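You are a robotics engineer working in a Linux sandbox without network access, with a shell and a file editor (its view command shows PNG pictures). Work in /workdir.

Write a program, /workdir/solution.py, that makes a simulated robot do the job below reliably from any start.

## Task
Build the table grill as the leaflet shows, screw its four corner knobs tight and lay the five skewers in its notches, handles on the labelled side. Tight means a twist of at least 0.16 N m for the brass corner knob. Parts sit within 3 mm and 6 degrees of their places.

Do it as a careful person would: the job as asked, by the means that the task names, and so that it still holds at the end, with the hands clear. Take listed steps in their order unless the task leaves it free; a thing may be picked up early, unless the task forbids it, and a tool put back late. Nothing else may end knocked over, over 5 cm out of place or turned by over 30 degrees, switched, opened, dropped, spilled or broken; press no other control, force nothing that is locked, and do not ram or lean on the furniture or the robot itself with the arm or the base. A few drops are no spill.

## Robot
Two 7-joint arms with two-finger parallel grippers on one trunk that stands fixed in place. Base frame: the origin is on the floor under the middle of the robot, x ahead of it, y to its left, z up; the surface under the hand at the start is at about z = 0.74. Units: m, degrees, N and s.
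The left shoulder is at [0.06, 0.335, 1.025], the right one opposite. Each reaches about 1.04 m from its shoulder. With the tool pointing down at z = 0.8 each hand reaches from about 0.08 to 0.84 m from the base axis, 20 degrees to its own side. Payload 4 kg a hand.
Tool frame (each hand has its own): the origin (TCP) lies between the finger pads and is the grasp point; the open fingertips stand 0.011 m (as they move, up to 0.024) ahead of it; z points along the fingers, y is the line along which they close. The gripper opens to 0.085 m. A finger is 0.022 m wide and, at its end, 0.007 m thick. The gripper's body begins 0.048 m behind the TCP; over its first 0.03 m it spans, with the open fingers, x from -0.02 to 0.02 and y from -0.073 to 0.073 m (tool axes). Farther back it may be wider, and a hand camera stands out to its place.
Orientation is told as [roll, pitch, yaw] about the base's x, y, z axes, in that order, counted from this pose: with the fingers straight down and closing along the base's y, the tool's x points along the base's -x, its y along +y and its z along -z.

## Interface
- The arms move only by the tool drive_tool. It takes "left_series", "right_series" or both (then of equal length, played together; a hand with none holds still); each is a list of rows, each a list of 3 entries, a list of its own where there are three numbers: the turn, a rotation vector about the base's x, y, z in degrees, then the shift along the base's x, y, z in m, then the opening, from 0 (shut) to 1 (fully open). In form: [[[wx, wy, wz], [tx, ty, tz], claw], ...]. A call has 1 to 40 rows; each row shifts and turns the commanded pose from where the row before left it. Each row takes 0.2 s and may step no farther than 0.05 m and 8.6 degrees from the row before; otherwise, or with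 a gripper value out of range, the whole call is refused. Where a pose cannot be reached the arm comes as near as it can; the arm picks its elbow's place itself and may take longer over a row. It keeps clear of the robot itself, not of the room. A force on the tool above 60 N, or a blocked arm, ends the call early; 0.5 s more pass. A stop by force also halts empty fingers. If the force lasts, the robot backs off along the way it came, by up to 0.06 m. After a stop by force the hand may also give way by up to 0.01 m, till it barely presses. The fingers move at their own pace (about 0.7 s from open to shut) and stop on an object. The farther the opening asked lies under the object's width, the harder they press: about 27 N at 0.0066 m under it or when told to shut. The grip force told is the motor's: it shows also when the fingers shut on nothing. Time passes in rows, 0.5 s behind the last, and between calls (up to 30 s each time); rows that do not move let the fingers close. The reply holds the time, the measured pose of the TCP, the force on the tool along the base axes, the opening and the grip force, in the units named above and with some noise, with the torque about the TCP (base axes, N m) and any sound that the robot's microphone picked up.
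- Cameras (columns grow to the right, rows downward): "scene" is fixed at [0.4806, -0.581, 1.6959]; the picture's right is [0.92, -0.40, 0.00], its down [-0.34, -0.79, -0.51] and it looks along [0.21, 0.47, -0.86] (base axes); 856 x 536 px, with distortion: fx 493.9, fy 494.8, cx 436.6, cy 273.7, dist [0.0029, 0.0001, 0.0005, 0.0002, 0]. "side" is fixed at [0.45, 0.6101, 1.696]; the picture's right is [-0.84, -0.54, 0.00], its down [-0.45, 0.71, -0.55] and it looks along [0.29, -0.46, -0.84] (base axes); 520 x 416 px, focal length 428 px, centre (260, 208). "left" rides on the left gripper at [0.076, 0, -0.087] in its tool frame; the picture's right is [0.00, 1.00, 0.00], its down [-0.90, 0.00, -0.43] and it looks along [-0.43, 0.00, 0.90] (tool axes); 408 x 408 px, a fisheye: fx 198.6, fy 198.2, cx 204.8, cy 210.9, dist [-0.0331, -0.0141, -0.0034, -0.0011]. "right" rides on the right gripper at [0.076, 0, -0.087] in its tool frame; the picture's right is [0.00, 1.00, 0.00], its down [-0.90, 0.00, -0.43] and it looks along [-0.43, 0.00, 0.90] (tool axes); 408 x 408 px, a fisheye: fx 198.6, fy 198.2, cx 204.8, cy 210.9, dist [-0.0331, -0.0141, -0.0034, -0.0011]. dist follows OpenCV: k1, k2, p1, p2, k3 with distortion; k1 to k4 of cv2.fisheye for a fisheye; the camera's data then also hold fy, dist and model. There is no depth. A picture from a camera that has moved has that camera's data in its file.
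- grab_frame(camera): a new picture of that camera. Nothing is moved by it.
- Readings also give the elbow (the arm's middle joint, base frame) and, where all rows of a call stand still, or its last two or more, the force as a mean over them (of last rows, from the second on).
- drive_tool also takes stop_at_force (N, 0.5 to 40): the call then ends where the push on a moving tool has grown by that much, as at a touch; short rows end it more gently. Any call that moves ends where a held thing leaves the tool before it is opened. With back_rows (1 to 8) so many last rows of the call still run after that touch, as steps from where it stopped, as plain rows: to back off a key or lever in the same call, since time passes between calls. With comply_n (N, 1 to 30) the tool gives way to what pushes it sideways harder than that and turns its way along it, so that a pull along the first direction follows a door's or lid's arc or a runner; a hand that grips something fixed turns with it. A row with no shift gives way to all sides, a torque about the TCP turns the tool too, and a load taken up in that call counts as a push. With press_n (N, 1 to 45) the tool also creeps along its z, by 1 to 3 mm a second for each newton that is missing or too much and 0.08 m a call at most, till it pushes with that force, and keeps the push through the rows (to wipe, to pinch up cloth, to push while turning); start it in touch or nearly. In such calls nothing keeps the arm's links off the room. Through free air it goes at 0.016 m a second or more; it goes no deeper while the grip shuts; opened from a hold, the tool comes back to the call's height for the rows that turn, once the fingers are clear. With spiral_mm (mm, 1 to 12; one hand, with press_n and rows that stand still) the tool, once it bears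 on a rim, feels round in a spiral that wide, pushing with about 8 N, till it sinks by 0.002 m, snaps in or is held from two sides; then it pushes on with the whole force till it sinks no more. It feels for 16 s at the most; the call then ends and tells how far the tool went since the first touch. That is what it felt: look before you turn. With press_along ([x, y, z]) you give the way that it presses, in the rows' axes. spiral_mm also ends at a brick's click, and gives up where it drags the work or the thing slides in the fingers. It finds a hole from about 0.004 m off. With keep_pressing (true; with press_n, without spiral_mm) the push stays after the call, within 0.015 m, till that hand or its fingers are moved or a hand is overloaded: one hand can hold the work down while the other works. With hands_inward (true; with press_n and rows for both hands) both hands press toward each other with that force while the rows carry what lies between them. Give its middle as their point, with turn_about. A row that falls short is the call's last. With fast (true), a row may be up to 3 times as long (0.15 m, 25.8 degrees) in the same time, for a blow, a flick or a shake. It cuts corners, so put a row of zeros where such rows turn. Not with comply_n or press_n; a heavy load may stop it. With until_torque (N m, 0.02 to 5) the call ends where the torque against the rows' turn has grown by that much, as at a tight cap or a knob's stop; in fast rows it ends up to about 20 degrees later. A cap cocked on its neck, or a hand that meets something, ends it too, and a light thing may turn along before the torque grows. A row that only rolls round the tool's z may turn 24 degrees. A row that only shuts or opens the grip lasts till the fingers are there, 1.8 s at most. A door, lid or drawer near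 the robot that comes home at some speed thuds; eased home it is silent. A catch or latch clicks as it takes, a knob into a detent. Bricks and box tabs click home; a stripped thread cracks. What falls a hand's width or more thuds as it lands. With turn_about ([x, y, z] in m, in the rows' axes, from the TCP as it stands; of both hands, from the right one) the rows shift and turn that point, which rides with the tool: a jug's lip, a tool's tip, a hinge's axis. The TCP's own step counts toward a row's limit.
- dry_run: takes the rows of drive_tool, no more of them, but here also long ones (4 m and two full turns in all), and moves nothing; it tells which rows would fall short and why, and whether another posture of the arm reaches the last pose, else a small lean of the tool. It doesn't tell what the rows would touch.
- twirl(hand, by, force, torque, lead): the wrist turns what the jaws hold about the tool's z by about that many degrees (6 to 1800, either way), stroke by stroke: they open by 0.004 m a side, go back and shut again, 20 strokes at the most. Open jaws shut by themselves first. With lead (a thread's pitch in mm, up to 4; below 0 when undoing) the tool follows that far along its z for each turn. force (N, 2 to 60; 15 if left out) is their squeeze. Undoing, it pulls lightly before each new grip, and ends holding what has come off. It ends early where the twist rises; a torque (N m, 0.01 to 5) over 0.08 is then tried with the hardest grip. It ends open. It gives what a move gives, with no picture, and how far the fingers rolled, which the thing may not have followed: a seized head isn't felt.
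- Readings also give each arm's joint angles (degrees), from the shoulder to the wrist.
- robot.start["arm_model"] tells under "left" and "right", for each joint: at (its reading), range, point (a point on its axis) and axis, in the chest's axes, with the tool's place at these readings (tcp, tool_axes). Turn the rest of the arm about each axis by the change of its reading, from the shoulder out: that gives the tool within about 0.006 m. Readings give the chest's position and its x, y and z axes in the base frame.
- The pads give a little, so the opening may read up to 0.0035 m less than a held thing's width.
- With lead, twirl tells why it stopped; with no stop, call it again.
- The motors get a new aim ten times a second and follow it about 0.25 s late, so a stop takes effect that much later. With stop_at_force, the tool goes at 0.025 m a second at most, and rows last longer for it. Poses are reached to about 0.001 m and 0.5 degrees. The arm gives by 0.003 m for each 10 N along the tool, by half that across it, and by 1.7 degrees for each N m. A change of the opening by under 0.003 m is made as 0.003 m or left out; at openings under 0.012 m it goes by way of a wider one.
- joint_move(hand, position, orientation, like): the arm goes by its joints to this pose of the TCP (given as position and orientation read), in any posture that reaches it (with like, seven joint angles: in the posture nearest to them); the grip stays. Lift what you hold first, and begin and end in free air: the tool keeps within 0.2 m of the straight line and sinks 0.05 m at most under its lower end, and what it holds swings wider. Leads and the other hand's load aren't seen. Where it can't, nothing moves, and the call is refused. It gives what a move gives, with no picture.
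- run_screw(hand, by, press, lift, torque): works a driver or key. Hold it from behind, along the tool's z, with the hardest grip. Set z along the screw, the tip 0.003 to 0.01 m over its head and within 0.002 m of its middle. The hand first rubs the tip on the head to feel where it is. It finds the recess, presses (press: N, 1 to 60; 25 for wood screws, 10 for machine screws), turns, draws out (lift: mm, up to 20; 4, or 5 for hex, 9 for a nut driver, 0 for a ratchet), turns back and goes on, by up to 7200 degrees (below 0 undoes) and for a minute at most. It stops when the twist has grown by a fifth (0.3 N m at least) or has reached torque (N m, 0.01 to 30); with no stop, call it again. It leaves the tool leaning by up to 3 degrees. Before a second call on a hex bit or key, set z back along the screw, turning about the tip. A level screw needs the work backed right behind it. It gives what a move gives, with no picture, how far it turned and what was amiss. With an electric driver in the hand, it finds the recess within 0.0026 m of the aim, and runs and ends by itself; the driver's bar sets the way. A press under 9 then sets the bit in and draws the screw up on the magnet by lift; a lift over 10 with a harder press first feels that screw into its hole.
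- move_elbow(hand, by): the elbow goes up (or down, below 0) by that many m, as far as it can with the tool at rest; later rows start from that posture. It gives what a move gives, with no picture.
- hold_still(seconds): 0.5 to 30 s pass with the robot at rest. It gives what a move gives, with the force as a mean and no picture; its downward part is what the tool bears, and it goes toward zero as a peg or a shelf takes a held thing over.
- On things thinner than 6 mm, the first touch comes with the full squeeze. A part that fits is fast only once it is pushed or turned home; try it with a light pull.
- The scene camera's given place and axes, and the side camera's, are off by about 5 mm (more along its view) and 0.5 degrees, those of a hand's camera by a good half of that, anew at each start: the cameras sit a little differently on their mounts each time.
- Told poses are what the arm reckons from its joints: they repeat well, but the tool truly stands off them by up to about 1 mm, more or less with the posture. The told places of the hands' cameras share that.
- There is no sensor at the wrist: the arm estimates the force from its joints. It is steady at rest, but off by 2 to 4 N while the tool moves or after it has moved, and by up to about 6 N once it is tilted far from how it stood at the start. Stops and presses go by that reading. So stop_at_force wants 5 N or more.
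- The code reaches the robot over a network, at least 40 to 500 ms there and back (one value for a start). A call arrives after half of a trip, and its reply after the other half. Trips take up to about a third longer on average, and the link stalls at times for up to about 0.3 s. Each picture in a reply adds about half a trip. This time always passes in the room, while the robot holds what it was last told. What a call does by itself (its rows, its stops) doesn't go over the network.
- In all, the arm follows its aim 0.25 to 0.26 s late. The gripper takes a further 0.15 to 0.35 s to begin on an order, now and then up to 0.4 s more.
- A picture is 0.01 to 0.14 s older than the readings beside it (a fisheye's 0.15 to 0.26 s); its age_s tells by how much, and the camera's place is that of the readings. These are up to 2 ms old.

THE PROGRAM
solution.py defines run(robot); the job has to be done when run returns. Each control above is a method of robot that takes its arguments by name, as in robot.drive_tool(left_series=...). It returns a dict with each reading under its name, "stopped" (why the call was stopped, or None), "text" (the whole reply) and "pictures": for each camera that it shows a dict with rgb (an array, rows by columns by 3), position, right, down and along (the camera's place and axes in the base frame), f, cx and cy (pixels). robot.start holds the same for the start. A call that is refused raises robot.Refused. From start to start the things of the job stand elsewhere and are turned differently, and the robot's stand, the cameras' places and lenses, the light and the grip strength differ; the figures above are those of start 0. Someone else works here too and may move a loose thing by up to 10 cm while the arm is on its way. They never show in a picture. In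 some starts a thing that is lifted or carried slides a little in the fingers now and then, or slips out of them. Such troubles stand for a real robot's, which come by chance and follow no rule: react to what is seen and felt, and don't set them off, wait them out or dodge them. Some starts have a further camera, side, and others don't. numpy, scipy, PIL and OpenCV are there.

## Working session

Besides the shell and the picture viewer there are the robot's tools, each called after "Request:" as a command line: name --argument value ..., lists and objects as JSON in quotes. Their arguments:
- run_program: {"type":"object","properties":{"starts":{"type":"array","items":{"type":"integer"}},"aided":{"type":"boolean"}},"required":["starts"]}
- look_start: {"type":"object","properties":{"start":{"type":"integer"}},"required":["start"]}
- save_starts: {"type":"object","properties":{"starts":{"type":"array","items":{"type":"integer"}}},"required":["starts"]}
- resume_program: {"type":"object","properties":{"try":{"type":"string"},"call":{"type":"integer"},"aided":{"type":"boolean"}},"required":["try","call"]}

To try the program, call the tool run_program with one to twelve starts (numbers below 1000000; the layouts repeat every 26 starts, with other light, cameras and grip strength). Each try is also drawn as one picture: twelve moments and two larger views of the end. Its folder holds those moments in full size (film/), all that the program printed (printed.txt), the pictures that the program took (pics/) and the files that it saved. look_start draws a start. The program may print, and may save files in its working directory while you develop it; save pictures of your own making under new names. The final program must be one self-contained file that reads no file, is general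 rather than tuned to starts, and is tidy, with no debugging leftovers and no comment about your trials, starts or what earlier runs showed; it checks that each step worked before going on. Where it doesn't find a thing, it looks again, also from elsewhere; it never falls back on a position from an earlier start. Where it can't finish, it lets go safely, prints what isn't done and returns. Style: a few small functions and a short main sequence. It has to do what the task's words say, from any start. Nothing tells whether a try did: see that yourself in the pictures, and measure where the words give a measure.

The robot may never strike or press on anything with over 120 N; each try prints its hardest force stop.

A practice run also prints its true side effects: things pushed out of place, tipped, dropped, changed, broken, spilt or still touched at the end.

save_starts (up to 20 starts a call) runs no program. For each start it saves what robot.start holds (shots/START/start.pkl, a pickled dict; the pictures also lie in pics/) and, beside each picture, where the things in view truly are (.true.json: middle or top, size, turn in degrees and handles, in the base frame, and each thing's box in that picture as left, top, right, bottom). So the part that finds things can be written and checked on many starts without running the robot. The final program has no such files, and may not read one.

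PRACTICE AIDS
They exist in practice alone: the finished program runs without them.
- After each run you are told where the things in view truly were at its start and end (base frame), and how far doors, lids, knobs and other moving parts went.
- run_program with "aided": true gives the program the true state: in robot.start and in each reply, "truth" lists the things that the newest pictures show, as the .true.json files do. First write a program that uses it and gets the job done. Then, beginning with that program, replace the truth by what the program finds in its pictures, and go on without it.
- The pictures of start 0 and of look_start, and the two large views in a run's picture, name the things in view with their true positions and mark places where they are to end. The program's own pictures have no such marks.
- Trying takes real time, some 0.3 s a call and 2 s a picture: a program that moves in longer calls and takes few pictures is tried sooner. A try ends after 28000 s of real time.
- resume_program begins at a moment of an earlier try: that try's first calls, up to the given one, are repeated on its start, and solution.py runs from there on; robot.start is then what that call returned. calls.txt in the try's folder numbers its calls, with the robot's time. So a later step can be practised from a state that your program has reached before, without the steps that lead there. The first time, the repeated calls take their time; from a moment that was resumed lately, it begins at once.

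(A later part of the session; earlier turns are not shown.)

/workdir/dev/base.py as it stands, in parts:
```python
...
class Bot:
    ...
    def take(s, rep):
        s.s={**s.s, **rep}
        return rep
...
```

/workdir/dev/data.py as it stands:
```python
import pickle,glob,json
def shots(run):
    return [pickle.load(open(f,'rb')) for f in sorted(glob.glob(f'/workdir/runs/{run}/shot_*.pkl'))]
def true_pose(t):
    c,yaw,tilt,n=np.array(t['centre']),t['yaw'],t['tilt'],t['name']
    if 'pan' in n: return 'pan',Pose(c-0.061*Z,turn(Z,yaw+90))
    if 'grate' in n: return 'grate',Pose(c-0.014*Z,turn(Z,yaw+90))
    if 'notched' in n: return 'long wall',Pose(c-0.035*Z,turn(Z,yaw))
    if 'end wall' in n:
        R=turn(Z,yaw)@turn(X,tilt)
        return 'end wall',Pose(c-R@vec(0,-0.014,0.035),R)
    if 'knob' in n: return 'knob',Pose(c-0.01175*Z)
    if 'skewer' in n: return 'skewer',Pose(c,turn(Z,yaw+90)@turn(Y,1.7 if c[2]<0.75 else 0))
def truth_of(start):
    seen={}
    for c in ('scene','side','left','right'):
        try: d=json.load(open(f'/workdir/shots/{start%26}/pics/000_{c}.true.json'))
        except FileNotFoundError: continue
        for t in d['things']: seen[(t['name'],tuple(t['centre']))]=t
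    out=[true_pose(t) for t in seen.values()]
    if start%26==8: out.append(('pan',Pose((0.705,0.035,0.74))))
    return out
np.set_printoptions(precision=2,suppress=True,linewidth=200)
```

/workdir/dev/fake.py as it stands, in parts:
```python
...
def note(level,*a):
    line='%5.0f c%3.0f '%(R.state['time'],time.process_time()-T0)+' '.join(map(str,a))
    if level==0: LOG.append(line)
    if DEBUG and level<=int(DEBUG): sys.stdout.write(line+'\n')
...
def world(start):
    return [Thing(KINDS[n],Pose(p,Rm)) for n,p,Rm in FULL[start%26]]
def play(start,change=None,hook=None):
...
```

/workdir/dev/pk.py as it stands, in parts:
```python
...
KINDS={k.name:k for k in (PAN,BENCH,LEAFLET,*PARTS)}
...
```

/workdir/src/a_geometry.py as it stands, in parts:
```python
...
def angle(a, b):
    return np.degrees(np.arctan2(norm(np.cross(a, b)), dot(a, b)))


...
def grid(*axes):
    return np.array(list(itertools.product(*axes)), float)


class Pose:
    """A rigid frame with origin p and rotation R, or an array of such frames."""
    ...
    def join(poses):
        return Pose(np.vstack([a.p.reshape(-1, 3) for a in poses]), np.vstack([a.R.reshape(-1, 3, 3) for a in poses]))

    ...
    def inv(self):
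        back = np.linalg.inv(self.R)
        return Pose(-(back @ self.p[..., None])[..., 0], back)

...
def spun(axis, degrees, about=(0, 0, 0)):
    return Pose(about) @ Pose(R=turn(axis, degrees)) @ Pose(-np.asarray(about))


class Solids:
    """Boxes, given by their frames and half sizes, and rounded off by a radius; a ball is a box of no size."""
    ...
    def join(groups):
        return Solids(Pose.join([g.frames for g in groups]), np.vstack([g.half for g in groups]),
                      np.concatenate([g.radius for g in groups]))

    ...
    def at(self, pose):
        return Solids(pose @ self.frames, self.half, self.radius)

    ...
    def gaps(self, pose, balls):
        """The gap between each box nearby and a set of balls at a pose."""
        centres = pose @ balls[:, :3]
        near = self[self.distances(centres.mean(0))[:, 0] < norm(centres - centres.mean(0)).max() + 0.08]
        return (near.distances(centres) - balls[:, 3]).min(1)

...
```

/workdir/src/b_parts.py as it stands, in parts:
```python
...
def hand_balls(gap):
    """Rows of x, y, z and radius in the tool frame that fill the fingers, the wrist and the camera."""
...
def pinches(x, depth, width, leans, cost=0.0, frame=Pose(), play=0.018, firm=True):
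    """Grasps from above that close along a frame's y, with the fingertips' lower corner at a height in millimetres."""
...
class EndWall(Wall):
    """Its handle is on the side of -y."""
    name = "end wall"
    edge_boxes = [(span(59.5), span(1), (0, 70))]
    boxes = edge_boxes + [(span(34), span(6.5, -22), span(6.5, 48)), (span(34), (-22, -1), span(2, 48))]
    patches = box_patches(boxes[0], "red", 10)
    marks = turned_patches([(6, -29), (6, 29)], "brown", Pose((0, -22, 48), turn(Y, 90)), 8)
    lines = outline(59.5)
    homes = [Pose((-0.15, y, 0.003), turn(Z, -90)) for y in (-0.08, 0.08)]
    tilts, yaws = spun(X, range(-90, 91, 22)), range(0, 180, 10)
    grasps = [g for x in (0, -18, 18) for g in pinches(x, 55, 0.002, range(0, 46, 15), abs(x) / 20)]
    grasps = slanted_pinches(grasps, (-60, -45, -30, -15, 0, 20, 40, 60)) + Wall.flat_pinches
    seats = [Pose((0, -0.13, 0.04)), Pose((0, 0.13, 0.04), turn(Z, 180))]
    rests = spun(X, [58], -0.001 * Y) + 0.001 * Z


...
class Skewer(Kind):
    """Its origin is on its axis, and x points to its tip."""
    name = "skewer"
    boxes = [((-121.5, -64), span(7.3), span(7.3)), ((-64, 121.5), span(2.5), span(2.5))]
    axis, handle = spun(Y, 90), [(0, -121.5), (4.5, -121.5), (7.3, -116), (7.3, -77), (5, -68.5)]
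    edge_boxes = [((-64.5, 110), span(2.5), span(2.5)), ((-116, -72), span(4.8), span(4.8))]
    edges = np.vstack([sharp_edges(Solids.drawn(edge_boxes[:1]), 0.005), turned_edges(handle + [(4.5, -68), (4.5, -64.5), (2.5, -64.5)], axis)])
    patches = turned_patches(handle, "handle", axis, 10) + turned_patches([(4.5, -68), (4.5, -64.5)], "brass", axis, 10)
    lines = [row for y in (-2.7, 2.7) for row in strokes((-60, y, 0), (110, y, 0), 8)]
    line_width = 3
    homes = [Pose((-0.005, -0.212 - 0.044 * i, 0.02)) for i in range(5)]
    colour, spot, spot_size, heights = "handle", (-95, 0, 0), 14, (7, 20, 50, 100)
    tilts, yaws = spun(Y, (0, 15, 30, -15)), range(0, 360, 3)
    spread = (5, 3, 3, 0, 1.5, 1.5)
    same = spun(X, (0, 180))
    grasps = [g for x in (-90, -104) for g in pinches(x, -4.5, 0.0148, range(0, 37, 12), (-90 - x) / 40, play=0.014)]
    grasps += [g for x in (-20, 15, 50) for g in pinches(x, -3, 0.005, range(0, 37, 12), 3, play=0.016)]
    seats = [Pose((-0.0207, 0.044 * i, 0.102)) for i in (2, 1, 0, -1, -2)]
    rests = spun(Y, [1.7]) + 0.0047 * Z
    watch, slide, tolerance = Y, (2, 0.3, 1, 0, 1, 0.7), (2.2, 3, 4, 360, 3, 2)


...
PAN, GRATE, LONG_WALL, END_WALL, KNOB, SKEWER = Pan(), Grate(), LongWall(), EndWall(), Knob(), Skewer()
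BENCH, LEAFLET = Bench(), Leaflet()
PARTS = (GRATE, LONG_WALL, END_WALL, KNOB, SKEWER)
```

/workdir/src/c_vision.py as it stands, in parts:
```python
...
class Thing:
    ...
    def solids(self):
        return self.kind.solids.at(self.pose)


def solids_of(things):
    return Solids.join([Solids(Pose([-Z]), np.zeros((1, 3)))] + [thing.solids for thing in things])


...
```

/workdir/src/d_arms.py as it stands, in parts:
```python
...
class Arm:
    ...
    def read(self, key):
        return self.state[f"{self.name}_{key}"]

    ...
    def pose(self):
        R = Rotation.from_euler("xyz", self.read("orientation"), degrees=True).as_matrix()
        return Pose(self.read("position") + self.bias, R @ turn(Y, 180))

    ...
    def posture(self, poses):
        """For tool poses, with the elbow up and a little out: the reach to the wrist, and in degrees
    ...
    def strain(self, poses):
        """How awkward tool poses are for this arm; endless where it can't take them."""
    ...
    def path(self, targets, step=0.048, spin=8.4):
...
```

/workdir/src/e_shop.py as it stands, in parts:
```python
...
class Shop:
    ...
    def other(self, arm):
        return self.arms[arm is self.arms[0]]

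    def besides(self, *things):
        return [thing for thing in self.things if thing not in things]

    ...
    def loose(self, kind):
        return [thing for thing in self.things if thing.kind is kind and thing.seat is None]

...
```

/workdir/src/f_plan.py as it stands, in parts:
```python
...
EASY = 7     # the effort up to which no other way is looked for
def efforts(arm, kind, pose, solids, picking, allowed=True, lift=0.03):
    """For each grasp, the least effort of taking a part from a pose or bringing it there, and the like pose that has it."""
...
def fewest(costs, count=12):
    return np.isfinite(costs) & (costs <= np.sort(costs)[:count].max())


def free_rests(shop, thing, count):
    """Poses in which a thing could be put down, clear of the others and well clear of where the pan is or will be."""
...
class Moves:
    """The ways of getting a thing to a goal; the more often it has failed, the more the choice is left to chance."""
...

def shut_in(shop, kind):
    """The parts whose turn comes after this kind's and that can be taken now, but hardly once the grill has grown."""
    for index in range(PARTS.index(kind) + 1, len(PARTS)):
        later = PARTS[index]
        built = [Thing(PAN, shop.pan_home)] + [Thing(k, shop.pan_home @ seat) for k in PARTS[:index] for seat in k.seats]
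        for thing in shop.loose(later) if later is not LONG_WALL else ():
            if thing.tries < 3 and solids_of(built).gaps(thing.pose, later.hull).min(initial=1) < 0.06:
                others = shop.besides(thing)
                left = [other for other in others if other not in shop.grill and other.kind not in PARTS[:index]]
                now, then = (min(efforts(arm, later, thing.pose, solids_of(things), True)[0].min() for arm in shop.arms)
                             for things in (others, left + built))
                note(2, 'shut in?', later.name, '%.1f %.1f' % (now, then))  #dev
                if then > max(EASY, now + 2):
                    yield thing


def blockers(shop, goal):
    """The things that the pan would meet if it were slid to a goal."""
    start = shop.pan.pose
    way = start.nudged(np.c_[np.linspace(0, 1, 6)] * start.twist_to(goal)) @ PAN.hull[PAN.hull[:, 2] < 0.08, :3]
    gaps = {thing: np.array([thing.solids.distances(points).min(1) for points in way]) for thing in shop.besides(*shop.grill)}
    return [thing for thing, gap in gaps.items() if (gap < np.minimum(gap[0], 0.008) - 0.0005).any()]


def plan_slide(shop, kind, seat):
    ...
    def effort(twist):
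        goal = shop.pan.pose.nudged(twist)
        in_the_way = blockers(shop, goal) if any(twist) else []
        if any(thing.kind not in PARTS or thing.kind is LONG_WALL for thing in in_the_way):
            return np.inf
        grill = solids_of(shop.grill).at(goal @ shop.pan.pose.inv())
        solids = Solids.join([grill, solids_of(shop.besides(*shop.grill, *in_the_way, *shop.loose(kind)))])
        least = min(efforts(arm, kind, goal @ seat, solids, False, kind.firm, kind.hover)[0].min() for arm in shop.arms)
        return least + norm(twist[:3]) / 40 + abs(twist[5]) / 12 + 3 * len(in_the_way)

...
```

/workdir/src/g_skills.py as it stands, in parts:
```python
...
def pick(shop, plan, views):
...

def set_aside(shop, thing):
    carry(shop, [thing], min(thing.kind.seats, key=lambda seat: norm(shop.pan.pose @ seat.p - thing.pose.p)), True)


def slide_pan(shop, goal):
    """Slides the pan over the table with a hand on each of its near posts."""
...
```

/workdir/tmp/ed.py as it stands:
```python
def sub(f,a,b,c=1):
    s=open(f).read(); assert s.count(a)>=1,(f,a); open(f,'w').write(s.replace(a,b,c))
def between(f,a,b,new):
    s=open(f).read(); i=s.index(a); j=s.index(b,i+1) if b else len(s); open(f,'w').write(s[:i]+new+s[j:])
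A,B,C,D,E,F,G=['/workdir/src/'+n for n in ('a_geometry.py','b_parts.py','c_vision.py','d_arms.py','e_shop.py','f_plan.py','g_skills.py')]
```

```bash
cd /workdir && (D=0 timeout 500 python3 dev/fake.py 0 > tmp/f0.txt 2>&1 &  D=0 timeout 500 python3 dev/fake.py 6 > tmp/f6.txt 2>&1; wait); cut -c1-170 tmp/f0.txt | head -50; cut -c1-170 tmp/f6.txt | head -60; cat dev/pk.py; cat tmp/lay.py
```

```text
   69 c  1 plan grate left 0.6 True [620. 429. 746.] lean 10 slant 0 
   77 c  1 plan grate left 0.6 True [620. 429. 746.] lean 10 slant 0 
  111 c  2 misfit grate 0.00
  111 c  2 plan grate left 4.1 True [928. 384. 746.] lean 30 slant 0 
  120 c  3 plan grate left 4.1 True [928. 384. 746.] lean 30 slant 0 
  154 c  3 misfit grate 0.00
  154 c  4 plan long wall left 5.3 True [670. 245. 778.] lean 44 slant 0 
  162 c  4 plan long wall left 5.3 True [670. 245. 778.] lean 44 slant 0 
  214 c  5 misfit long wall 0.00
  214 c  6 plan long wall left 0.2 True [670. 297. 778.] lean 0 slant 0 
  223 c  6 plan long wall left 0.2 True [670. 297. 778.] lean 0 slant 0 
  272 c  7 misfit long wall 0.00
  272 c  7 plan end wall right 0.7 True [536. -65. 769.] lean 15 slant 29 
  281 c  7 plan end wall right 0.7 True [536. -65. 769.] lean 15 slant 29 
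  331 c  8 misfit end wall 0.00
  331 c  8 plan end wall left 0.8 True [572.  88. 769.] lean 15 slant 29 
  340 c  9 plan end wall left 0.8 True [572.  88. 769.] lean 15 slant 29 
  388 c 10 misfit end wall 0.00
  388 c 10 plan knob left 0.8 True [ 540. -207.  752.] lean 16 slant 0 
  396 c 10 plan knob left 0.8 True [ 540. -207.  752.] lean 16 slant 0 
  430 c 11 misfit knob 0.00
  430 c 11 tighten left 45 16
  607 c 12 turned 2130
  609 c 12 plan knob right 1.1 True [ 542. -335.  752.] lean 16 slant 0 
  619 c 13 plan knob right 1.1 True [ 542. -335.  752.] lean 16 slant 0 
  656 c 14 misfit knob 0.00
  656 c 14 tighten right 45 16
  833 c 15 turned 2130
  835 c 16 plan knob right 1.2 True [ 492. -363.  752.] lean 16 slant 0 
  840 c 16 plan knob right 1.2 True [ 492. -363.  752.] lean 16 slant 0 
  876 c 16 misfit knob 0.00
  876 c 16 tighten left 60 0
 1027 c 17 turned 2137
 1029 c 17 !! While fitting knob 4: no way to move the knob.
 1029 c 18 !! While fitting knob 4: no way to move the knob.
 1029 c 18 !! While fitting knob 4: no way to move the knob.
 1029 c 18 !! While fitting knob 4: no way to move the knob.
 1029 c 18 !! While fitting knob 4: no way to move the knob.
 1029 c 18 !! While fitting knob 4: no way to move the knob.
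 1029 c 19 !! While fitting knob 4: no way to move the knob.
 1029 c 19 !! While fitting knob 4: no way to move the knob.
 1029 c 19 !! While fitting knob 4: no way to move the knob.
 1029 c 19 !! While fitting knob 4: no way to move the knob.
 1029 c 19 !! While fitting knob 4: no way to move the knob.
 1029 c 20 !! While fitting knob 4: no way to move the knob.
 1032 c 20 !! Not done: fitting knob 4, tightening knob 4, fitting skewer 1, fitting skewer 2, fitting skewer 3, fitting skewer 4, fitting skewer 5, the last look.
0 FAILED t1032 c20 relays 0 slides 0 maxcost 5.3
       1029 c 17 !! While fitting knob 4: no way to move the knob.
       1029 c 18 !! While fitting knob 4: no way to move the knob.
       1029 c 18 !! While fitting knob 4: no way to move the knob.
   69 c  1 plan grate left 0.7 True [647. 358. 746.] lean 20 slant 0 
   75 c  1 plan grate left 0.7 True [647. 358. 746.] lean 20 slant 0 
  109 c  2 misfit grate 0.00
  109 c  2 plan grate left 4.6 True [923. 339. 746.] lean 30 slant 0 
  118 c  2 plan grate left 4.6 True [923. 339. 746.] lean 30 slant 0 
  150 c  3 misfit grate 0.00
  150 c  3 plan long wall right 5.7 True [670. 195. 778.] lean 55 slant 0 
  160 c  4 plan long wall right 5.7 True [670. 195. 778.] lean 55 slant 0 
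  210 c  5 misfit long wall 0.00
  210 c  6 plan long wall left 0.4 True [670. 247. 778.] lean 11 slant 0 
  222 c  6 plan long wall left 0.4 True [670. 247. 778.] lean 11 slant 0 
  271 c  7 misfit long wall 0.00
  271 c  7 plan end wall right 0.9 True [555.  65. 778.] lean 15 slant 0 
  280 c  7 plan end wall right 0.9 True [555.  65. 778.] lean 15 slant 0 
  331 c  8 misfit end wall 0.00
  331 c  8 plan end wall left 3.6 True [ 552. -117.  765.] lean 15 slant 58 
  341 c  9 plan end wall left 3.6 True [ 552. -117.  765.] lean 15 slant 58 
  392 c  9 misfit end wall 0.00
  392 c 10 plan knob left 0.8 True [ 535. -245.  752.] lean 16 slant 0 
  400 c 10 plan knob left 0.8 True [ 535. -245.  752.] lean 16 slant 0 
  434 c 11 misfit knob 0.00
  434 c 11 tighten left 45 16
  612 c 12 turned 2130
  613 c 13 plan knob right 1.0 True [ 517. -312.  752.] lean 16 slant 0 
  623 c 13 plan knob right 1.0 True [ 517. -312.  752.] lean 16 slant 0 
  660 c 14 misfit knob 0.00
  660 c 14 tighten right 45 16
  838 c 14 turned 2130
  839 c 15 plan knob right 1.3 True [ 546. -373.  752.] lean 16 slant 0 
  846 c 15 plan knob right 1.3 True [ 546. -373.  752.] lean 16 slant 0 
  881 c 16 misfit knob 0.00
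  881 c 16 tighten left 60 0
 1033 c 16 turned 2137
 1035 c 17 plan knob right 0.6 True [ 652. -509.  752.] lean 5 slant 0 
 1044 c 17 plan knob right 0.6 True [ 652. -509.  752.] lean 5 slant 0 
 1077 c 17 misfit knob 0.00
 1077 c 18 tighten right 60 0
 1226 c 18 turned 2137
 1227 c 18 plan skewer right 0.4 True [ 605. -315.  760.] lean 0 slant 0 
 1233 c 19 plan skewer right 0.4 True [ 605. -315.  760.] lean 0 slant 0 
 1268 c 19 misfit skewer 0.00
 1268 c 19 plan skewer right 0.3 True [ 605. -359.  760.] lean 0 slant 0 
 1275 c 20 plan skewer right 0.3 True [ 605. -359.  760.] lean 0 slant 0 
 1310 c 20 misfit skewer 0.00
 1310 c 20 plan skewer right 0.2 True [ 605. -403.  760.] lean 0 slant 0 
 1316 c 20 plan skewer right 0.2 True [ 605. -403.  760.] lean 0 slant 0 
 1352 c 21 misfit skewer 0.00
 1352 c 21 plan skewer right 1.6 True [ 581. -445.  748.] lean 12 slant 0 
 1361 c 21 plan skewer right 1.6 True [ 581. -445.  748.] lean 12 slant 0 
 1397 c 22 misfit skewer 0.00
 1397 c 22 !! While fitting skewer 5: no way to move the skewer.
 1397 c 22 !! While fitting skewer 5: no way to move the skewer.
 1397 c 22 !! While fitting skewer 5: no way to move the skewer.
 1397 c 22 !! While fitting skewer 5: no way to move the skewer.
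 1397 c 22 !! While fitting skewer 5: no way to move the skewer.
 1397 c 22 !! While fitting skewer 5: no way to move the skewer.
 1397 c 22 !! While fitting skewer 5: no way to move the skewer.
 1397 c 22 !! While fitting skewer 5: no way to move the skewer.
 1397 c 22 !! While fitting skewer 5: no way to move the skewer.
 1397 c 22 !! While fitting skewer 5: no way to move the skewer.
import sys,time,pickle,os,glob; sys.path.insert(0,'/workdir/dev'); import vw
for f in sorted(glob.glob('/workdir/src/[a-z]_*.py')): exec(compile(open(f).read(),f,'exec'))
DEBUG=os.environ.get('D')
np.set_printoptions(precision=1, suppress=True, linewidth=200)
def note(level,*a):
    if DEBUG: print('   ',*a)
def judge(*a,**k): pass
KINDS={k.name:k for k in (PAN,BENCH,LEAFLET,*PARTS)}
class FakeRobot: pass
def raw(run,n): return pickle.load(open('/workdir/runs/%s/p%03d.pkl'%(run,n),'rb'))
def shop_at(run,n):
    d=raw(run,n); r=FakeRobot(); r.start=d['state']; shop=Shop(r)
    for a in shop.arms:
        p,R,a.bias,a.white=d['arms'][a.name]; a.eye=Pose(p,turn(rotvec(R)))
    for name,p,R,seated,held in d['things']:
        t=Thing(KINDS[name],Pose(p,turn(rotvec(R)))); t.seat=True if seated else None; t.held=held; shop.things.append(t)
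        if name=='pan': shop.pan=t
        if name=='bench': shop.bench=t
    shop.truth=d['state'].get('truth')
    return shop
def view_at(run,n,shop=None):
    d=raw(run,n); s=shop_at(run,n); arm=s.arms[d['arm']=='right']; pic=dict(d['pic']); pic['rgb']=cv2.imdecode(pic['rgb'],1)
    v=View(pic,arm,d['others'])
    if shop is not None: v.arm=shop.arms[d['arm']=='right']
    v.truth=d['state'].get('truth'); v.tool=arm.pose
    return v
def draw(view,things,scale=2,colour=(0,255,0)):
    im=cv2.resize(np.ascontiguousarray(view.rgb[:,:,::-1]),None,fx=scale,fy=scale,interpolation=cv2.INTER_CUBIC)
    for k,p in things:
        q=k.patches[:,:3]*MM; P=np.vstack([k.edges[:,0],np.reshape(k.marks,(-1,7))[:,:3]*MM]) if k.edge_boxes else np.vstack([q[np.abs(dot(unit(k.patches[:,3:6]),unit(p.inv()@view.camera.p-q)))<0.3],k.line_points])
        for u in view.project(p@P): cv2.circle(im,tuple(((u+0.5)*scale-0.5).round().astype(int).tolist()),0,colour,-1)
    return im
def sheet(ims,cols,path='/workdir/tmp/o.png'):
    ims=list(ims)+[ims[0]*0]*(-len(ims)%cols)
    cv2.imwrite(path,np.vstack([np.hstack(ims[i:i+cols]) for i in range(0,len(ims),cols)]))
TRUE = {'pan': ('pan', (0, 0, 0.061), 90), 'grate': ('grate', (0, 0, 0.014), 90), 'long wall': ('notched', (0, 0, 0.035), 0),
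        'end wall': ('end wall', (0, -0.014, 0.035), 0), 'knob': ('knob', (0, 0, 0.01175), None), 'skewer': ('skewer', (0, 0, 0), 90)}
def err(kind,pose,truth):
    key,centre,dyaw=TRUE[kind.name]; c=pose@vec(*centre); near=[t for t in truth if key in t['name']]
    if not near: return np.full(5,np.nan)
    t=min(near,key=lambda t:norm(t['centre']-c)); yaw=np.degrees(np.arctan2(pose.x[1],pose.x[0]))
    return np.r_[(c-t['centre'])*1000, 0 if dyaw is None else (yaw-t['yaw']-dyaw+90)%180-90, angle(pose.z,Z)-t['tilt']]
if __name__=='__main__':
    run=sys.argv[1]; ims=[]
    for n in sys.argv[2:]:
        n=int(n); v=view_at(run,n); s=shop_at(run,n)
        im=draw(v,[(t.kind,t.pose) for t in s.things if t.kind not in (BENCH,)] if not os.environ.get('N') else [],float(os.environ.get('S',1.5)))
        cv2.putText(im,str(n),(5,20),0,0.7,(255,255,255),2); ims.append(im)
    sheet(ims,min(len(ims),int(os.environ.get('C',3))))
import sys; sys.path.insert(0,'/workdir/dev')
from pk import *
exec(open('/workdir/dev/data.py').read())
FULL=[]
for s in range(26):
    T=truth_of(s); pan=[p for k,p in T if k=='pan'][0]; pan=Pose(pan.p); T=[('pan',pan)]+[(k,p) for k,p in T if k!='pan']
    try: found=pickle.load(open(f'/workdir/tmp/found_{s}.pkl','rb'))
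    except FileNotFoundError: found=[]
    T+=[('bench',pan),('leaflet',([p for k,p in found if k=='leaflet']+[pan@Pose((0.16,0,0.003))@LEAFLET.upright])[0])]
    for i,(k,p) in enumerate(T):
        if k=='skewer':
            f=[q for n,q in found if n=='skewer' and norm(q.p-p.p)<0.008]
            if f and angle(f[0].x,p.x)>4: print(s,'use found',f[0].x*100,p.x*100); T[i]=(k,f[0])
            elif s==9 and abs(p.p[0]-0.779)<0.002: T[i]=(k,p@spun(Y,-10)); print(s,(T[i][1]@SKEWER.spot)*1000)
    FULL.append([(k,np.array(p.p),turn(rotvec(p.R))) for k,p in T])
pickle.dump(FULL,open('/workdir/tmp/layouts.pkl','wb'))
```

```bash
cd /workdir && cat > tmp/dg.py <<'EOF'
import sys; sys.path.insert(0,'/workdir/dev')
import fake; from fake import *
import pk
class Stop(Exception): pass
orig=pk.plan_move
def pm(shop,things,goal,aside=False):
    try: return orig(shop,things,goal,aside)
    except Trouble:
        for thing in things:
            k=thing.kind
            sys.stdout.write(f'THING {k.name} {(thing.middle*1000).round()} x {thing.pose.x*10} z {thing.pose.z*10} aside {aside} pan {shop.pan.pose.p*1000} leaflet {[t.pose.p*1000 for t in shop.things if t.kind is LEAFLET]}\n')
            for picking,pose in((True,thing.pose),(False,goal)):
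              for arm in shop.arms:
                tools=(pose@k.same)[:,None]@(k.picks if picking else k.holds)
                c=np.maximum(arm.strain(tools),arm.strain(tools+0.03*Z)); reach=arm.posture(tools)[0]
                rows=[]
                for i,g in np.argwhere(np.isfinite(c)):
                    gs={t.kind.name+str(j):t.solids.gaps(tools[i,g],hand_balls(k.grasps[g].opening)).min(initial=1) for j,t in enumerate(shop.besides(thing))}
                    w=min(gs,key=gs.get); rows.append((round(gs[w]*1000,1),w,round(c[i,g],1),round(float(angle(tools[i,g].z,-Z)))))
                sys.stdout.write(f'  {picking} {arm.name} minreach {reach.min():.3f} finite {len(rows)} {[tuple(map(str,r)) for r in sorted(rows)[::-1][:4]]}\n')
        raise Stop()
pk.plan_move=pm
for s in map(int,sys.argv[1].split(',')):
    sys.stdout.write(f'== {s}\n')
    try: play(s)
    except Stop: pass
EOF
(timeout 560 python3 tmp/dg.py 0,6,15,24 > tmp/f0.txt 2>&1 &  timeout 560 python3 tmp/dg.py 16,19,20,25 > tmp/f6.txt 2>&1; wait); cat tmp/f0.txt tmp/f6.txt | cut -c1-260; cat dev/data.py
```

```text
== 0
THING knob [ 877. -113.  752.] x [10.  0.  0.] z [ 0.  0. 10.] aside False pan [705.  35. 740.] leaflet [array([865.,  35., 743.])]
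  True left minreach 0.647 finite 7 [('-22.3', 'leaflet2', '2.1', '40'), ('-22.3', 'leaflet2', '2.1', '40'), ('-28.1', 'knob16', '1.6', '50'), ('-31.4', 'long wall3', '1.0', '60')]
  True right minreach 0.562 finite 30 [('-13.3', 'leaflet2', '1.2', '24'), ('-13.3', 'leaflet2', '1.2', '24'), ('-15.6', 'leaflet2', '2.3', '60'), ('-18.5', 'leaflet2', '0.8', '32')]
  False left minreach 0.411 finite 131 [('16.6', 'pan0', '2.4', '24'), ('16.6', 'pan0', '2.4', '24'), ('16.6', 'pan0', '1.7', '24'), ('16.6', 'pan0', '1.7', '24')]
  False right minreach 0.318 finite 340 [('17.3', 'pan0', '0.6', '60'), ('17.2', 'pan0', '1.0', '50'), ('17.2', 'pan0', '1.0', '50'), ('17.2', 'pan0', '0.2', '50')]
== 6
THING skewer [838.  24. 748.] x [-1.04 -9.94 -0.3 ] z [-0.03 -0.3  10.  ] aside False pan [705. -15. 740.] leaflet [array([924.97, -67.11, 742.73])]
  True left minreach 0.807 finite 0 []
  True right minreach 0.742 finite 0 []
  False left minreach 0.554 finite 17 [('19.2', 'knob13', '0.6', '24'), ('18.9', 'knob13', '0.1', '36'), ('15.3', 'knob15', '0.1', '24'), ('14.3', 'skewer9', '1.9', '0')]
  False right minreach 0.411 finite 21 [('22.1', 'knob15', '0.0', '12'), ('22.1', 'end wall4', '0.3', '0'), ('19.2', 'knob13', '0.2', '24'), ('18.9', 'knob13', '1.3', '36')]
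== 15
THING end wall [555. 109. 764.] x [-0.7   9.98  0.  ] z [9.59 0.67 2.76] aside False pan [705. 135. 740.] leaflet [array([865., 135., 743.])]
  True left minreach 0.439 finite 73 [('14.1', 'bench1', '1.2', '18'), ('14.1', 'bench1', '1.2', '18'), ('14.1', 'bench1', '1.1', '18'), ('14.1', 'bench1', '0.4', '18')]
  True right minreach 0.557 finite 38 [('14.1', 'bench1', '1.3', '18'), ('14.1', 'bench1', '1.1', '18'), ('14.1', 'bench1', '1.0', '18'), ('14.1', 'bench1', '0.9', '18')]
  False left minreach 0.405 finite 72 [('46.6', 'pan0', '0.1', '0'), ('46.6', 'pan0', '0.1', '0'), ('44.9', 'pan0', '0.1', '0'), ('44.6', 'pan0', '0.1', '0')]
  False right minreach 0.677 finite 0 []
== 24
THING end wall [647. -37. 759.] x [-0.52  9.99  0.  ] z [8.56 0.45 5.15] aside True pan [755. -15. 740.] leaflet [array([ 911.6 , -105.95,  744.73])]
  True left minreach 0.524 finite 46 [('-2.5', 'bench1', '2.8', '32'), ('-2.5', 'bench1', '2.4', '32'), ('-2.5', 'bench1', '0.2', '32'), ('-2.5', 'bench1', '0.1', '32')]
  True right minreach 0.480 finite 54 [('-2.5', 'bench1', '1.9', '32'), ('-2.5', 'bench1', '1.8', '32'), ('-2.5', 'bench1', '0.5', '32'), ('-2.5', 'bench1', '0.4', '32')]
  False left minreach 0.657 finite 32 [('30.2', 'pan0', '0.2', '45'), ('30.2', 'pan0', '0.2', '45'), ('29.1', 'pan0', '0.2', '45'), ('28.7', 'pan0', '0.2', '45')]
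  False right minreach 0.487 finite 80 [('41.1', 'pan0', '0.0', '15'), ('41.1', 'pan0', '0.0', '15'), ('38.5', 'pan0', '0.0', '15'), ('38.1', 'pan0', '0.0', '15')]
== 16
THING skewer [845.  18. 748.] x [-1.22  9.92 -0.3 ] z [-0.04  0.29 10.  ] aside False pan [705. 135. 740.] leaflet [array([893.38, 167.67, 744.23])]
  True left minreach 0.743 finite 0 []
  True right minreach 0.824 finite 0 []
  False left minreach 0.445 finite 21 [('22.1', 'knob14', '0.0', '12'), ('22.1', 'end wall4', '1.5', '0'), ('19.2', 'knob15', '0.1', '24'), ('18.9', 'knob15', '0.8', '36')]
  False right minreach 0.511 finite 20 [('22.1', 'knob14', '0.4', '12'), ('19.2', 'knob15', '0.1', '24'), ('18.9', 'knob15', '0.3', '36'), ('15.3', 'knob14', '0.1', '24')]
== 19
THING skewer [ 841. -184.  748.] x [-1.91  9.81 -0.3 ] z [-0.06  0.29 10.  ] aside False pan [705. -15. 740.] leaflet [array([ 893.5 , -121.17,  743.86])]
  True left minreach 0.737 finite 0 []
  True right minreach 0.796 finite 0 []
  False left minreach 0.554 finite 17 [('19.2', 'knob14', '0.6', '24'), ('18.9', 'knob14', '0.1', '36'), ('15.3', 'knob13', '0.1', '24'), ('14.3', 'skewer12', '1.9', '0')]
  False right minreach 0.411 finite 21 [('22.1', 'knob13', '0.0', '12'), ('22.1', 'end wall7', '0.3', '0'), ('19.2', 'knob14', '0.2', '24'), ('18.9', 'knob14', '1.3', '36')]
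== 20
THING skewer [804.   8. 748.] x [ 2.59 -9.66 -0.3 ] z [ 0.08 -0.29 10.  ] aside False pan [705. -15. 740.] leaflet [array([865., -15., 743.])]
  True left minreach 0.708 finite 4 [('-27.5', 'skewer10', '1.4', '34'), ('-27.5', 'skewer10', '0.7', '34'), ('-31.3', 'knob15', '1.1', '34'), ('-31.3', 'knob15', '0.4', '34')]
  True right minreach 0.808 finite 0 []
  False left minreach 0.554 finite 17 [('19.2', 'knob14', '0.6', '24'), ('18.9', 'knob14', '0.1', '36'), ('15.3', 'knob16', '0.1', '24'), ('14.3', 'skewer9', '1.9', '0')]
  False right minreach 0.411 finite 21 [('22.1', 'knob16', '0.0', '12'), ('22.1', 'end wall4', '0.3', '0'), ('19.2', 'knob14', '0.2', '24'), ('18.9', 'knob14', '1.3', '36')]
== 25
THING end wall [558. 201. 765.] x [ 0. 10.  0.] z [ 9.7  -0.    2.42] aside False pan [705. 135. 740.] leaflet [array([865., 135., 743.])]
  True left minreach 0.429 finite 74 [('15.7', 'bench1', '1.2', '16'), ('15.7', 'bench1', '1.1', '16'), ('15.7', 'bench1', '1.0', '16'), ('15.7', 'bench1', '0.9', '16')]
  True right minreach 0.634 finite 17 [('15.7', 'bench1', '0.7', '16'), ('15.7', 'bench1', '0.7', '16'), ('15.7', 'bench1', '0.7', '16'), ('15.7', 'bench1', '0.2', '16')]
  False left minreach 0.405 finite 72 [('46.6', 'pan0', '0.1', '0'), ('46.6', 'pan0', '0.1', '0'), ('44.9', 'pan0', '0.1', '0'), ('44.6', 'pan0', '0.1', '0')]
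  False right minreach 0.677 finite 0 []
import pickle,glob,json
def shots(run):
    return [pickle.load(open(f,'rb')) for f in sorted(glob.glob(f'/workdir/runs/{run}/shot_*.pkl'))]
def true_pose(t):
    c,yaw,tilt,n=np.array(t['centre']),t['yaw'],t['tilt'],t['name']
    if 'pan' in n: return 'pan',Pose(c-0.061*Z,turn(Z,yaw+90))
    if 'grate' in n: return 'grate',Pose(c-0.014*Z,turn(Z,yaw+90))
    if 'notched' in n: return 'long wall',Pose(c-0.035*Z,turn(Z,yaw))
    if 'end wall' in n:
        R=turn(Z,yaw)@turn(X,tilt)
        return 'end wall',Pose(c-R@vec(0,-0.014,0.035),R)
    if 'knob' in n: return 'knob',Pose(c-0.01175*Z)
    if 'skewer' in n: return 'skewer',Pose(c,turn(Z,yaw+90)@turn(Y,1.7 if c[2]<0.75 else 0))
def truth_of(start):
    seen={}
    for c in ('scene','side','left','right'):
        try: d=json.load(open(f'/workdir/shots/{start%26}/pics/000_{c}.true.json'))
        except FileNotFoundError: continue
        for t in d['things']: seen[(t['name'],tuple(t['centre']))]=t
    out=[true_pose(t) for t in seen.values()]
    if start%26==8: out.append(('pan',Pose((0.705,0.035,0.74))))
    return out
np.set_printoptions(precision=2,suppress=True,linewidth=200)
```

```bash
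cd /workdir && cat > tmp/dg2.py <<'EOF'
import sys; sys.path.insert(0,'/workdir/dev')
import fake; from fake import *
import pk
for s in range(26):
    W=world(s); L=[t for t in W if t.kind is LEAFLET][0]; pan=W[0]
    gaps=sorted((round(L.solids.gaps(t.pose,t.kind.hull).min(initial=1)*1000),t.kind.name) for t in W if t.kind in PARTS)[:2]
    sys.stdout.write(f'{s} {os.path.exists(f"/workdir/tmp/found_{s}.pkl")} {(L.pose.p-pan.pose.p)*1000} {gaps}\n')
class Stop(Exception): pass
orig=pk.Moves.by_rest
def br(self,best):
    shop,kind=self.shop,self.thing.kind
    rests=free_rests(shop,self.thing,160); sys.stdout.write(f'{len(rests)} rests\n')
    for arm in shop.arms:
        ok=fewest(self.take[arm][0],24); sys.stdout.write(f'{arm.name} {[(round(float(angle(g.pick.z,g.hold.z))),round(float(angle(g.hold.z,-Z)))) for g,o in zip(kind.grasps,ok) if o]}\n')
        n=0;best_g=[]
        for r in rests:
            tools=r@kind.holds; c=np.where(ok,arm.strain(tools),np.inf)
            for g in np.flatnonzero(np.isfinite(c)): best_g.append(self.solids.gaps(tools[g],hand_balls(0.014)).min())
        sys.stdout.write(f'{len(best_g)} {np.sort(best_g)[::-1][:10]*1000}\n')
    raise Stop()
pk.Moves.by_rest=br
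try: play(15)
except Stop: pass
EOF
python3 tmp/dg2.py
```

```text
0 False [160.   0.   3.] [(-20, 'knob'), (44, 'skewer')]
1 False [160.   0.   3.] [(44, 'skewer'), (62, 'skewer')]
2 True [189.47  80.01   1.52] [(76, 'skewer'), (78, 'long wall')]
3 True [226.52 -81.4   -1.36] [(49, 'skewer'), (1000, 'end wall')]
4 False [160.   0.   3.] [(44, 'skewer'), (62, 'skewer')]
5 False [160.   0.   3.] [(44, 'skewer'), (62, 'skewer')]
6 True [219.97 -52.11   2.73] [(50, 'skewer'), (1000, 'end wall')]
7 False [160.   0.   3.] [(44, 'skewer'), (62, 'skewer')]
8 False [160.   0.   3.] [(39, 'skewer'), (44, 'skewer')]
9 False [160.   0.   3.] [(-8, 'skewer'), (44, 'skewer')]
10 True [183.5   -1.46   5.59] [(76, 'skewer'), (1000, 'end wall')]
11 False [160.   0.   3.] [(62, 'skewer'), (65, 'skewer')]
12 False [160.   0.   3.] [(44, 'skewer'), (62, 'skewer')]
13 True [156.95 111.56   4.21] [(64, 'grate'), (79, 'long wall')]
14 False [160.   0.   3.] [(44, 'skewer'), (62, 'skewer')]
15 False [160.   0.   3.] [(17, 'skewer'), (62, 'skewer')]
16 True [188.38  32.67   4.23] [(28, 'skewer'), (97, 'skewer')]
17 False [160.   0.   3.] [(36, 'knob'), (44, 'skewer')]
18 True [235.83  -3.4    2.51] [(51, 'grate'), (82, 'skewer')]
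19 True [ 188.5  -106.17    3.86] [(39, 'skewer'), (72, 'skewer')]
20 False [160.   0.   3.] [(2, 'skewer'), (69, 'long wall')]
21 False [160.   0.   3.] [(44, 'skewer'), (62, 'skewer')]
22 True [198.25  86.24   5.69] [(49, 'knob'), (53, 'skewer')]
23 True [220.72  20.52   2.87] [(1000, 'end wall'), (1000, 'end wall')]
24 True [156.6  -90.95   4.73] [(36, 'skewer'), (38, 'skewer')]
25 False [160.   0.   3.] [(16, 'skewer'), (62, 'skewer')]
160 rests
left [(0, 90), (0, 90), (0, 90), (0, 90), (0, 90), (0, 90), (0, 90), (0, 90), (0, 90), (0, 90), (0, 90), (0, 90)]
124 [5.99 5.99 5.99 5.99 5.99 5.99 5.99 5.99 5.99 5.99]
right [(0, 90), (0, 90), (0, 90), (0, 90), (0, 90), (0, 90), (0, 90), (0, 90), (0, 90), (0, 90), (0, 90), (0, 90), (0, 90), (0, 90), (0, 90), (0, 90), (0, 90), (0, 90)]
18 [5.33 5.33 3.57 3.57 3.33 3.33 3.28 3.28 2.01 2.01]
```

```bash
cd /workdir && cat > tmp/e30.py <<'EOF'
from ed import *
sub(B,'''    grasps = [g for x in (-90, -104) for g in pinches(x, -4.5, 0.0148, range(0, 37, 12), (-90 - x) / 40, play=0.014)]
''','''    grasps = [g for x in (-90, -104) for g in pinches(x, -4.5, 0.0148, range(0, 37, 12), (-90 - x) / 40, play=0.014)]
    grasps += [g for x, tilt in grid((-84, -100), (-14, 14)) for g in pinches(x, -3.2, 0.0148, range(0, 46, 9), 5, spun(X, tilt), 0.0065)]
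''')
sub(B,'''    rests = spun(X, [58], -0.001 * Y) + 0.001 * Z
''','''    rests = spun(X, (59, 69)) @ Pose((0, 0.022, -0.048)) + 0.0065 * Z
''')
between(F,'def shut_in','def blockers','''def solids_with_pan_at(shop, pose, *left_out):
    grill = solids_of(shop.grill).at(pose @ shop.pan.pose.inv())
    return Solids.join([grill, solids_of(shop.besides(*shop.grill, *left_out))])


def least_effort(shop, thing, solids):
    """Of taking a thing with a firm grasp."""
    return min(efforts(arm, thing.kind, thing.pose, solids, True, thing.kind.firm)[0].min() for arm in shop.arms)


def plan_room(shop, thing):
    """The effort of taking a thing, and where the pan is for that; it may give way while its posts are free."""
    options = [(least_effort(shop, thing, solids_of(shop.besides(thing))), shop.pan.pose)]
    for shift in (X, -X, Y, -Y) if options[0][0] > 2 * EASY and len(shop.grill) < 6 else ():
        pose = shop.pan.pose + 0.03 * shift
        if not blockers(shop, pose):
            options.append((EASY + least_effort(shop, thing, solids_with_pan_at(shop, pose, thing)), pose))
    return min(options, key=lambda option: option[0])


def shut_in(shop, kind):
    """The parts whose turn comes after this kind's and that can be taken now, but hardly once the grill has grown."""
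    for index in range(max(PARTS.index(kind) + 1, PARTS.index(END_WALL)), len(PARTS)):
        built = [Thing(PAN, shop.pan_home)] + [Thing(k, shop.pan_home @ seat) for k in PARTS[:index + 1] for seat in k.seats]
        for thing in shop.loose(PARTS[index]):
            if thing.tries < 3 and solids_of(built).gaps(thing.pose, thing.kind.hull).min(initial=1) < 0.1:
                left = [other for other in shop.besides(thing, *shop.grill) if other.kind not in PARTS[:index]]
                then = least_effort(shop, thing, solids_of(left + built))
                note(2, 'shut in?', thing.kind.name, '%.1f' % then)  #dev
                if then > EASY and then > plan_room(shop, thing)[0] + 2:
                    yield thing


''')
sub(F,'''        grill = solids_of(shop.grill).at(goal @ shop.pan.pose.inv())
        solids = Solids.join([grill, solids_of(shop.besides(*shop.grill, *in_the_way, *shop.loose(kind)))])
''','''        solids = solids_with_pan_at(shop, goal, *in_the_way, *shop.loose(kind))
''')
sub(G,'''def set_aside(shop, thing):
''','''def set_aside(shop, thing):
    room = plan_room(shop, thing)[1]
    if room is not shop.pan.pose:
        slide_pan(shop, room)
''')
EOF
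cd tmp && python3 e30.py && cd .. && python3 - <<'EOF'
import re
s=open('/workdir/tmp/lay.py').read()
s=s.replace("""    for i,(k,p) in enumerate(T):""","""    while not found and min(LEAFLET.solids.at(T[-1][1]).gaps(p,KINDS[k].hull).min(initial=1) for k,p in T if KINDS[k] in PARTS)<0.025: T[-1]=('leaflet',T[-1][1]+0.005*X)
    for i,(k,p) in enumerate(T):""")
open('/workdir/tmp/lay.py','w').write(s)
EOF
python3 tmp/lay.py > /dev/null; (timeout 560 python3 dev/fake.py 0,6,15,24,9,17 > tmp/f0.txt 2>&1 &  timeout 560 python3 dev/fake.py 16,19,20,25,18,23 > tmp/f6.txt 2>&1; wait); cat tmp/f0.txt tmp/f6.txt | cut -c1-260
```

```text
0 ok t1463 c29 relays 0 slides 0 maxcost 5.3
6 ok t1575 c32 relays 1 slides 0 maxcost 5.7
15 ok t1681 c34 relays 2 slides 0 maxcost 7.1
24 FAILED t491 c28 relays 2 slides 1 maxcost 5.3
        100 c  3 !! While fitting grate 1: no way to move the end wall.
        111 c  6 !! While fitting grate 1: no way to move the end wall.
        487 c 27 !! While fitting end wall 2: no way to move the end wall.
        487 c 27 !! While fitting end wall 2: no way to move the end wall.
        487 c 27 !! While fitting end wall 2: no way to move the end wall.
        487 c 27 !! While fitting end wall 2: no way to move the end wall.
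9 ok t1569 c40 relays 1 slides 0 maxcost 5.4
17 ok t1569 c50 relays 1 slides 0 maxcost 6.0 HITS {('hand', 'right', 'end wall', 630): np.float64(-3.3)}
16 ok t1625 c43 relays 3 slides 0 maxcost 5.5
19 ok t1502 c31 relays 0 slides 0 maxcost 12.0
       1419 c 26 !! While fitting skewer 5: no clear way for the right arm.
20 FAILED t1435 c31 relays 1 slides 0 maxcost 5.8
       1432 c 30 !! While fitting skewer 5: no way to move the skewer.
       1432 c 30 !! While fitting skewer 5: no way to move the skewer.
       1432 c 30 !! While fitting skewer 5: no way to move the skewer.
       1432 c 30 !! While fitting skewer 5: no way to move the skewer.
       1432 c 31 !! While fitting skewer 5: no way to move the skewer.
       1432 c 31 !! While fitting skewer 5: no way to move the skewer.
25 ok t1506 c42 relays 1 slides 0 maxcost 6.0
         70 c  2 !! While fitting grate 1: no way to move the end wall.
18 ok t1509 c40 relays 1 slides 0 maxcost 5.8 HITS {('end wall', 'right', 'knob', 270): np.float64(-13.2)}
23 ok t1503 c42 relays 1 slides 0 maxcost 5.3 HITS {('skewer', 'left', 'end wall', 1410): np.float64(-4.8)}
       1419 c 33 !! While fitting skewer 5: no clear way for the left arm.
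       1422 c 35 !! While fitting skewer 5: no clear way for the left arm.
```

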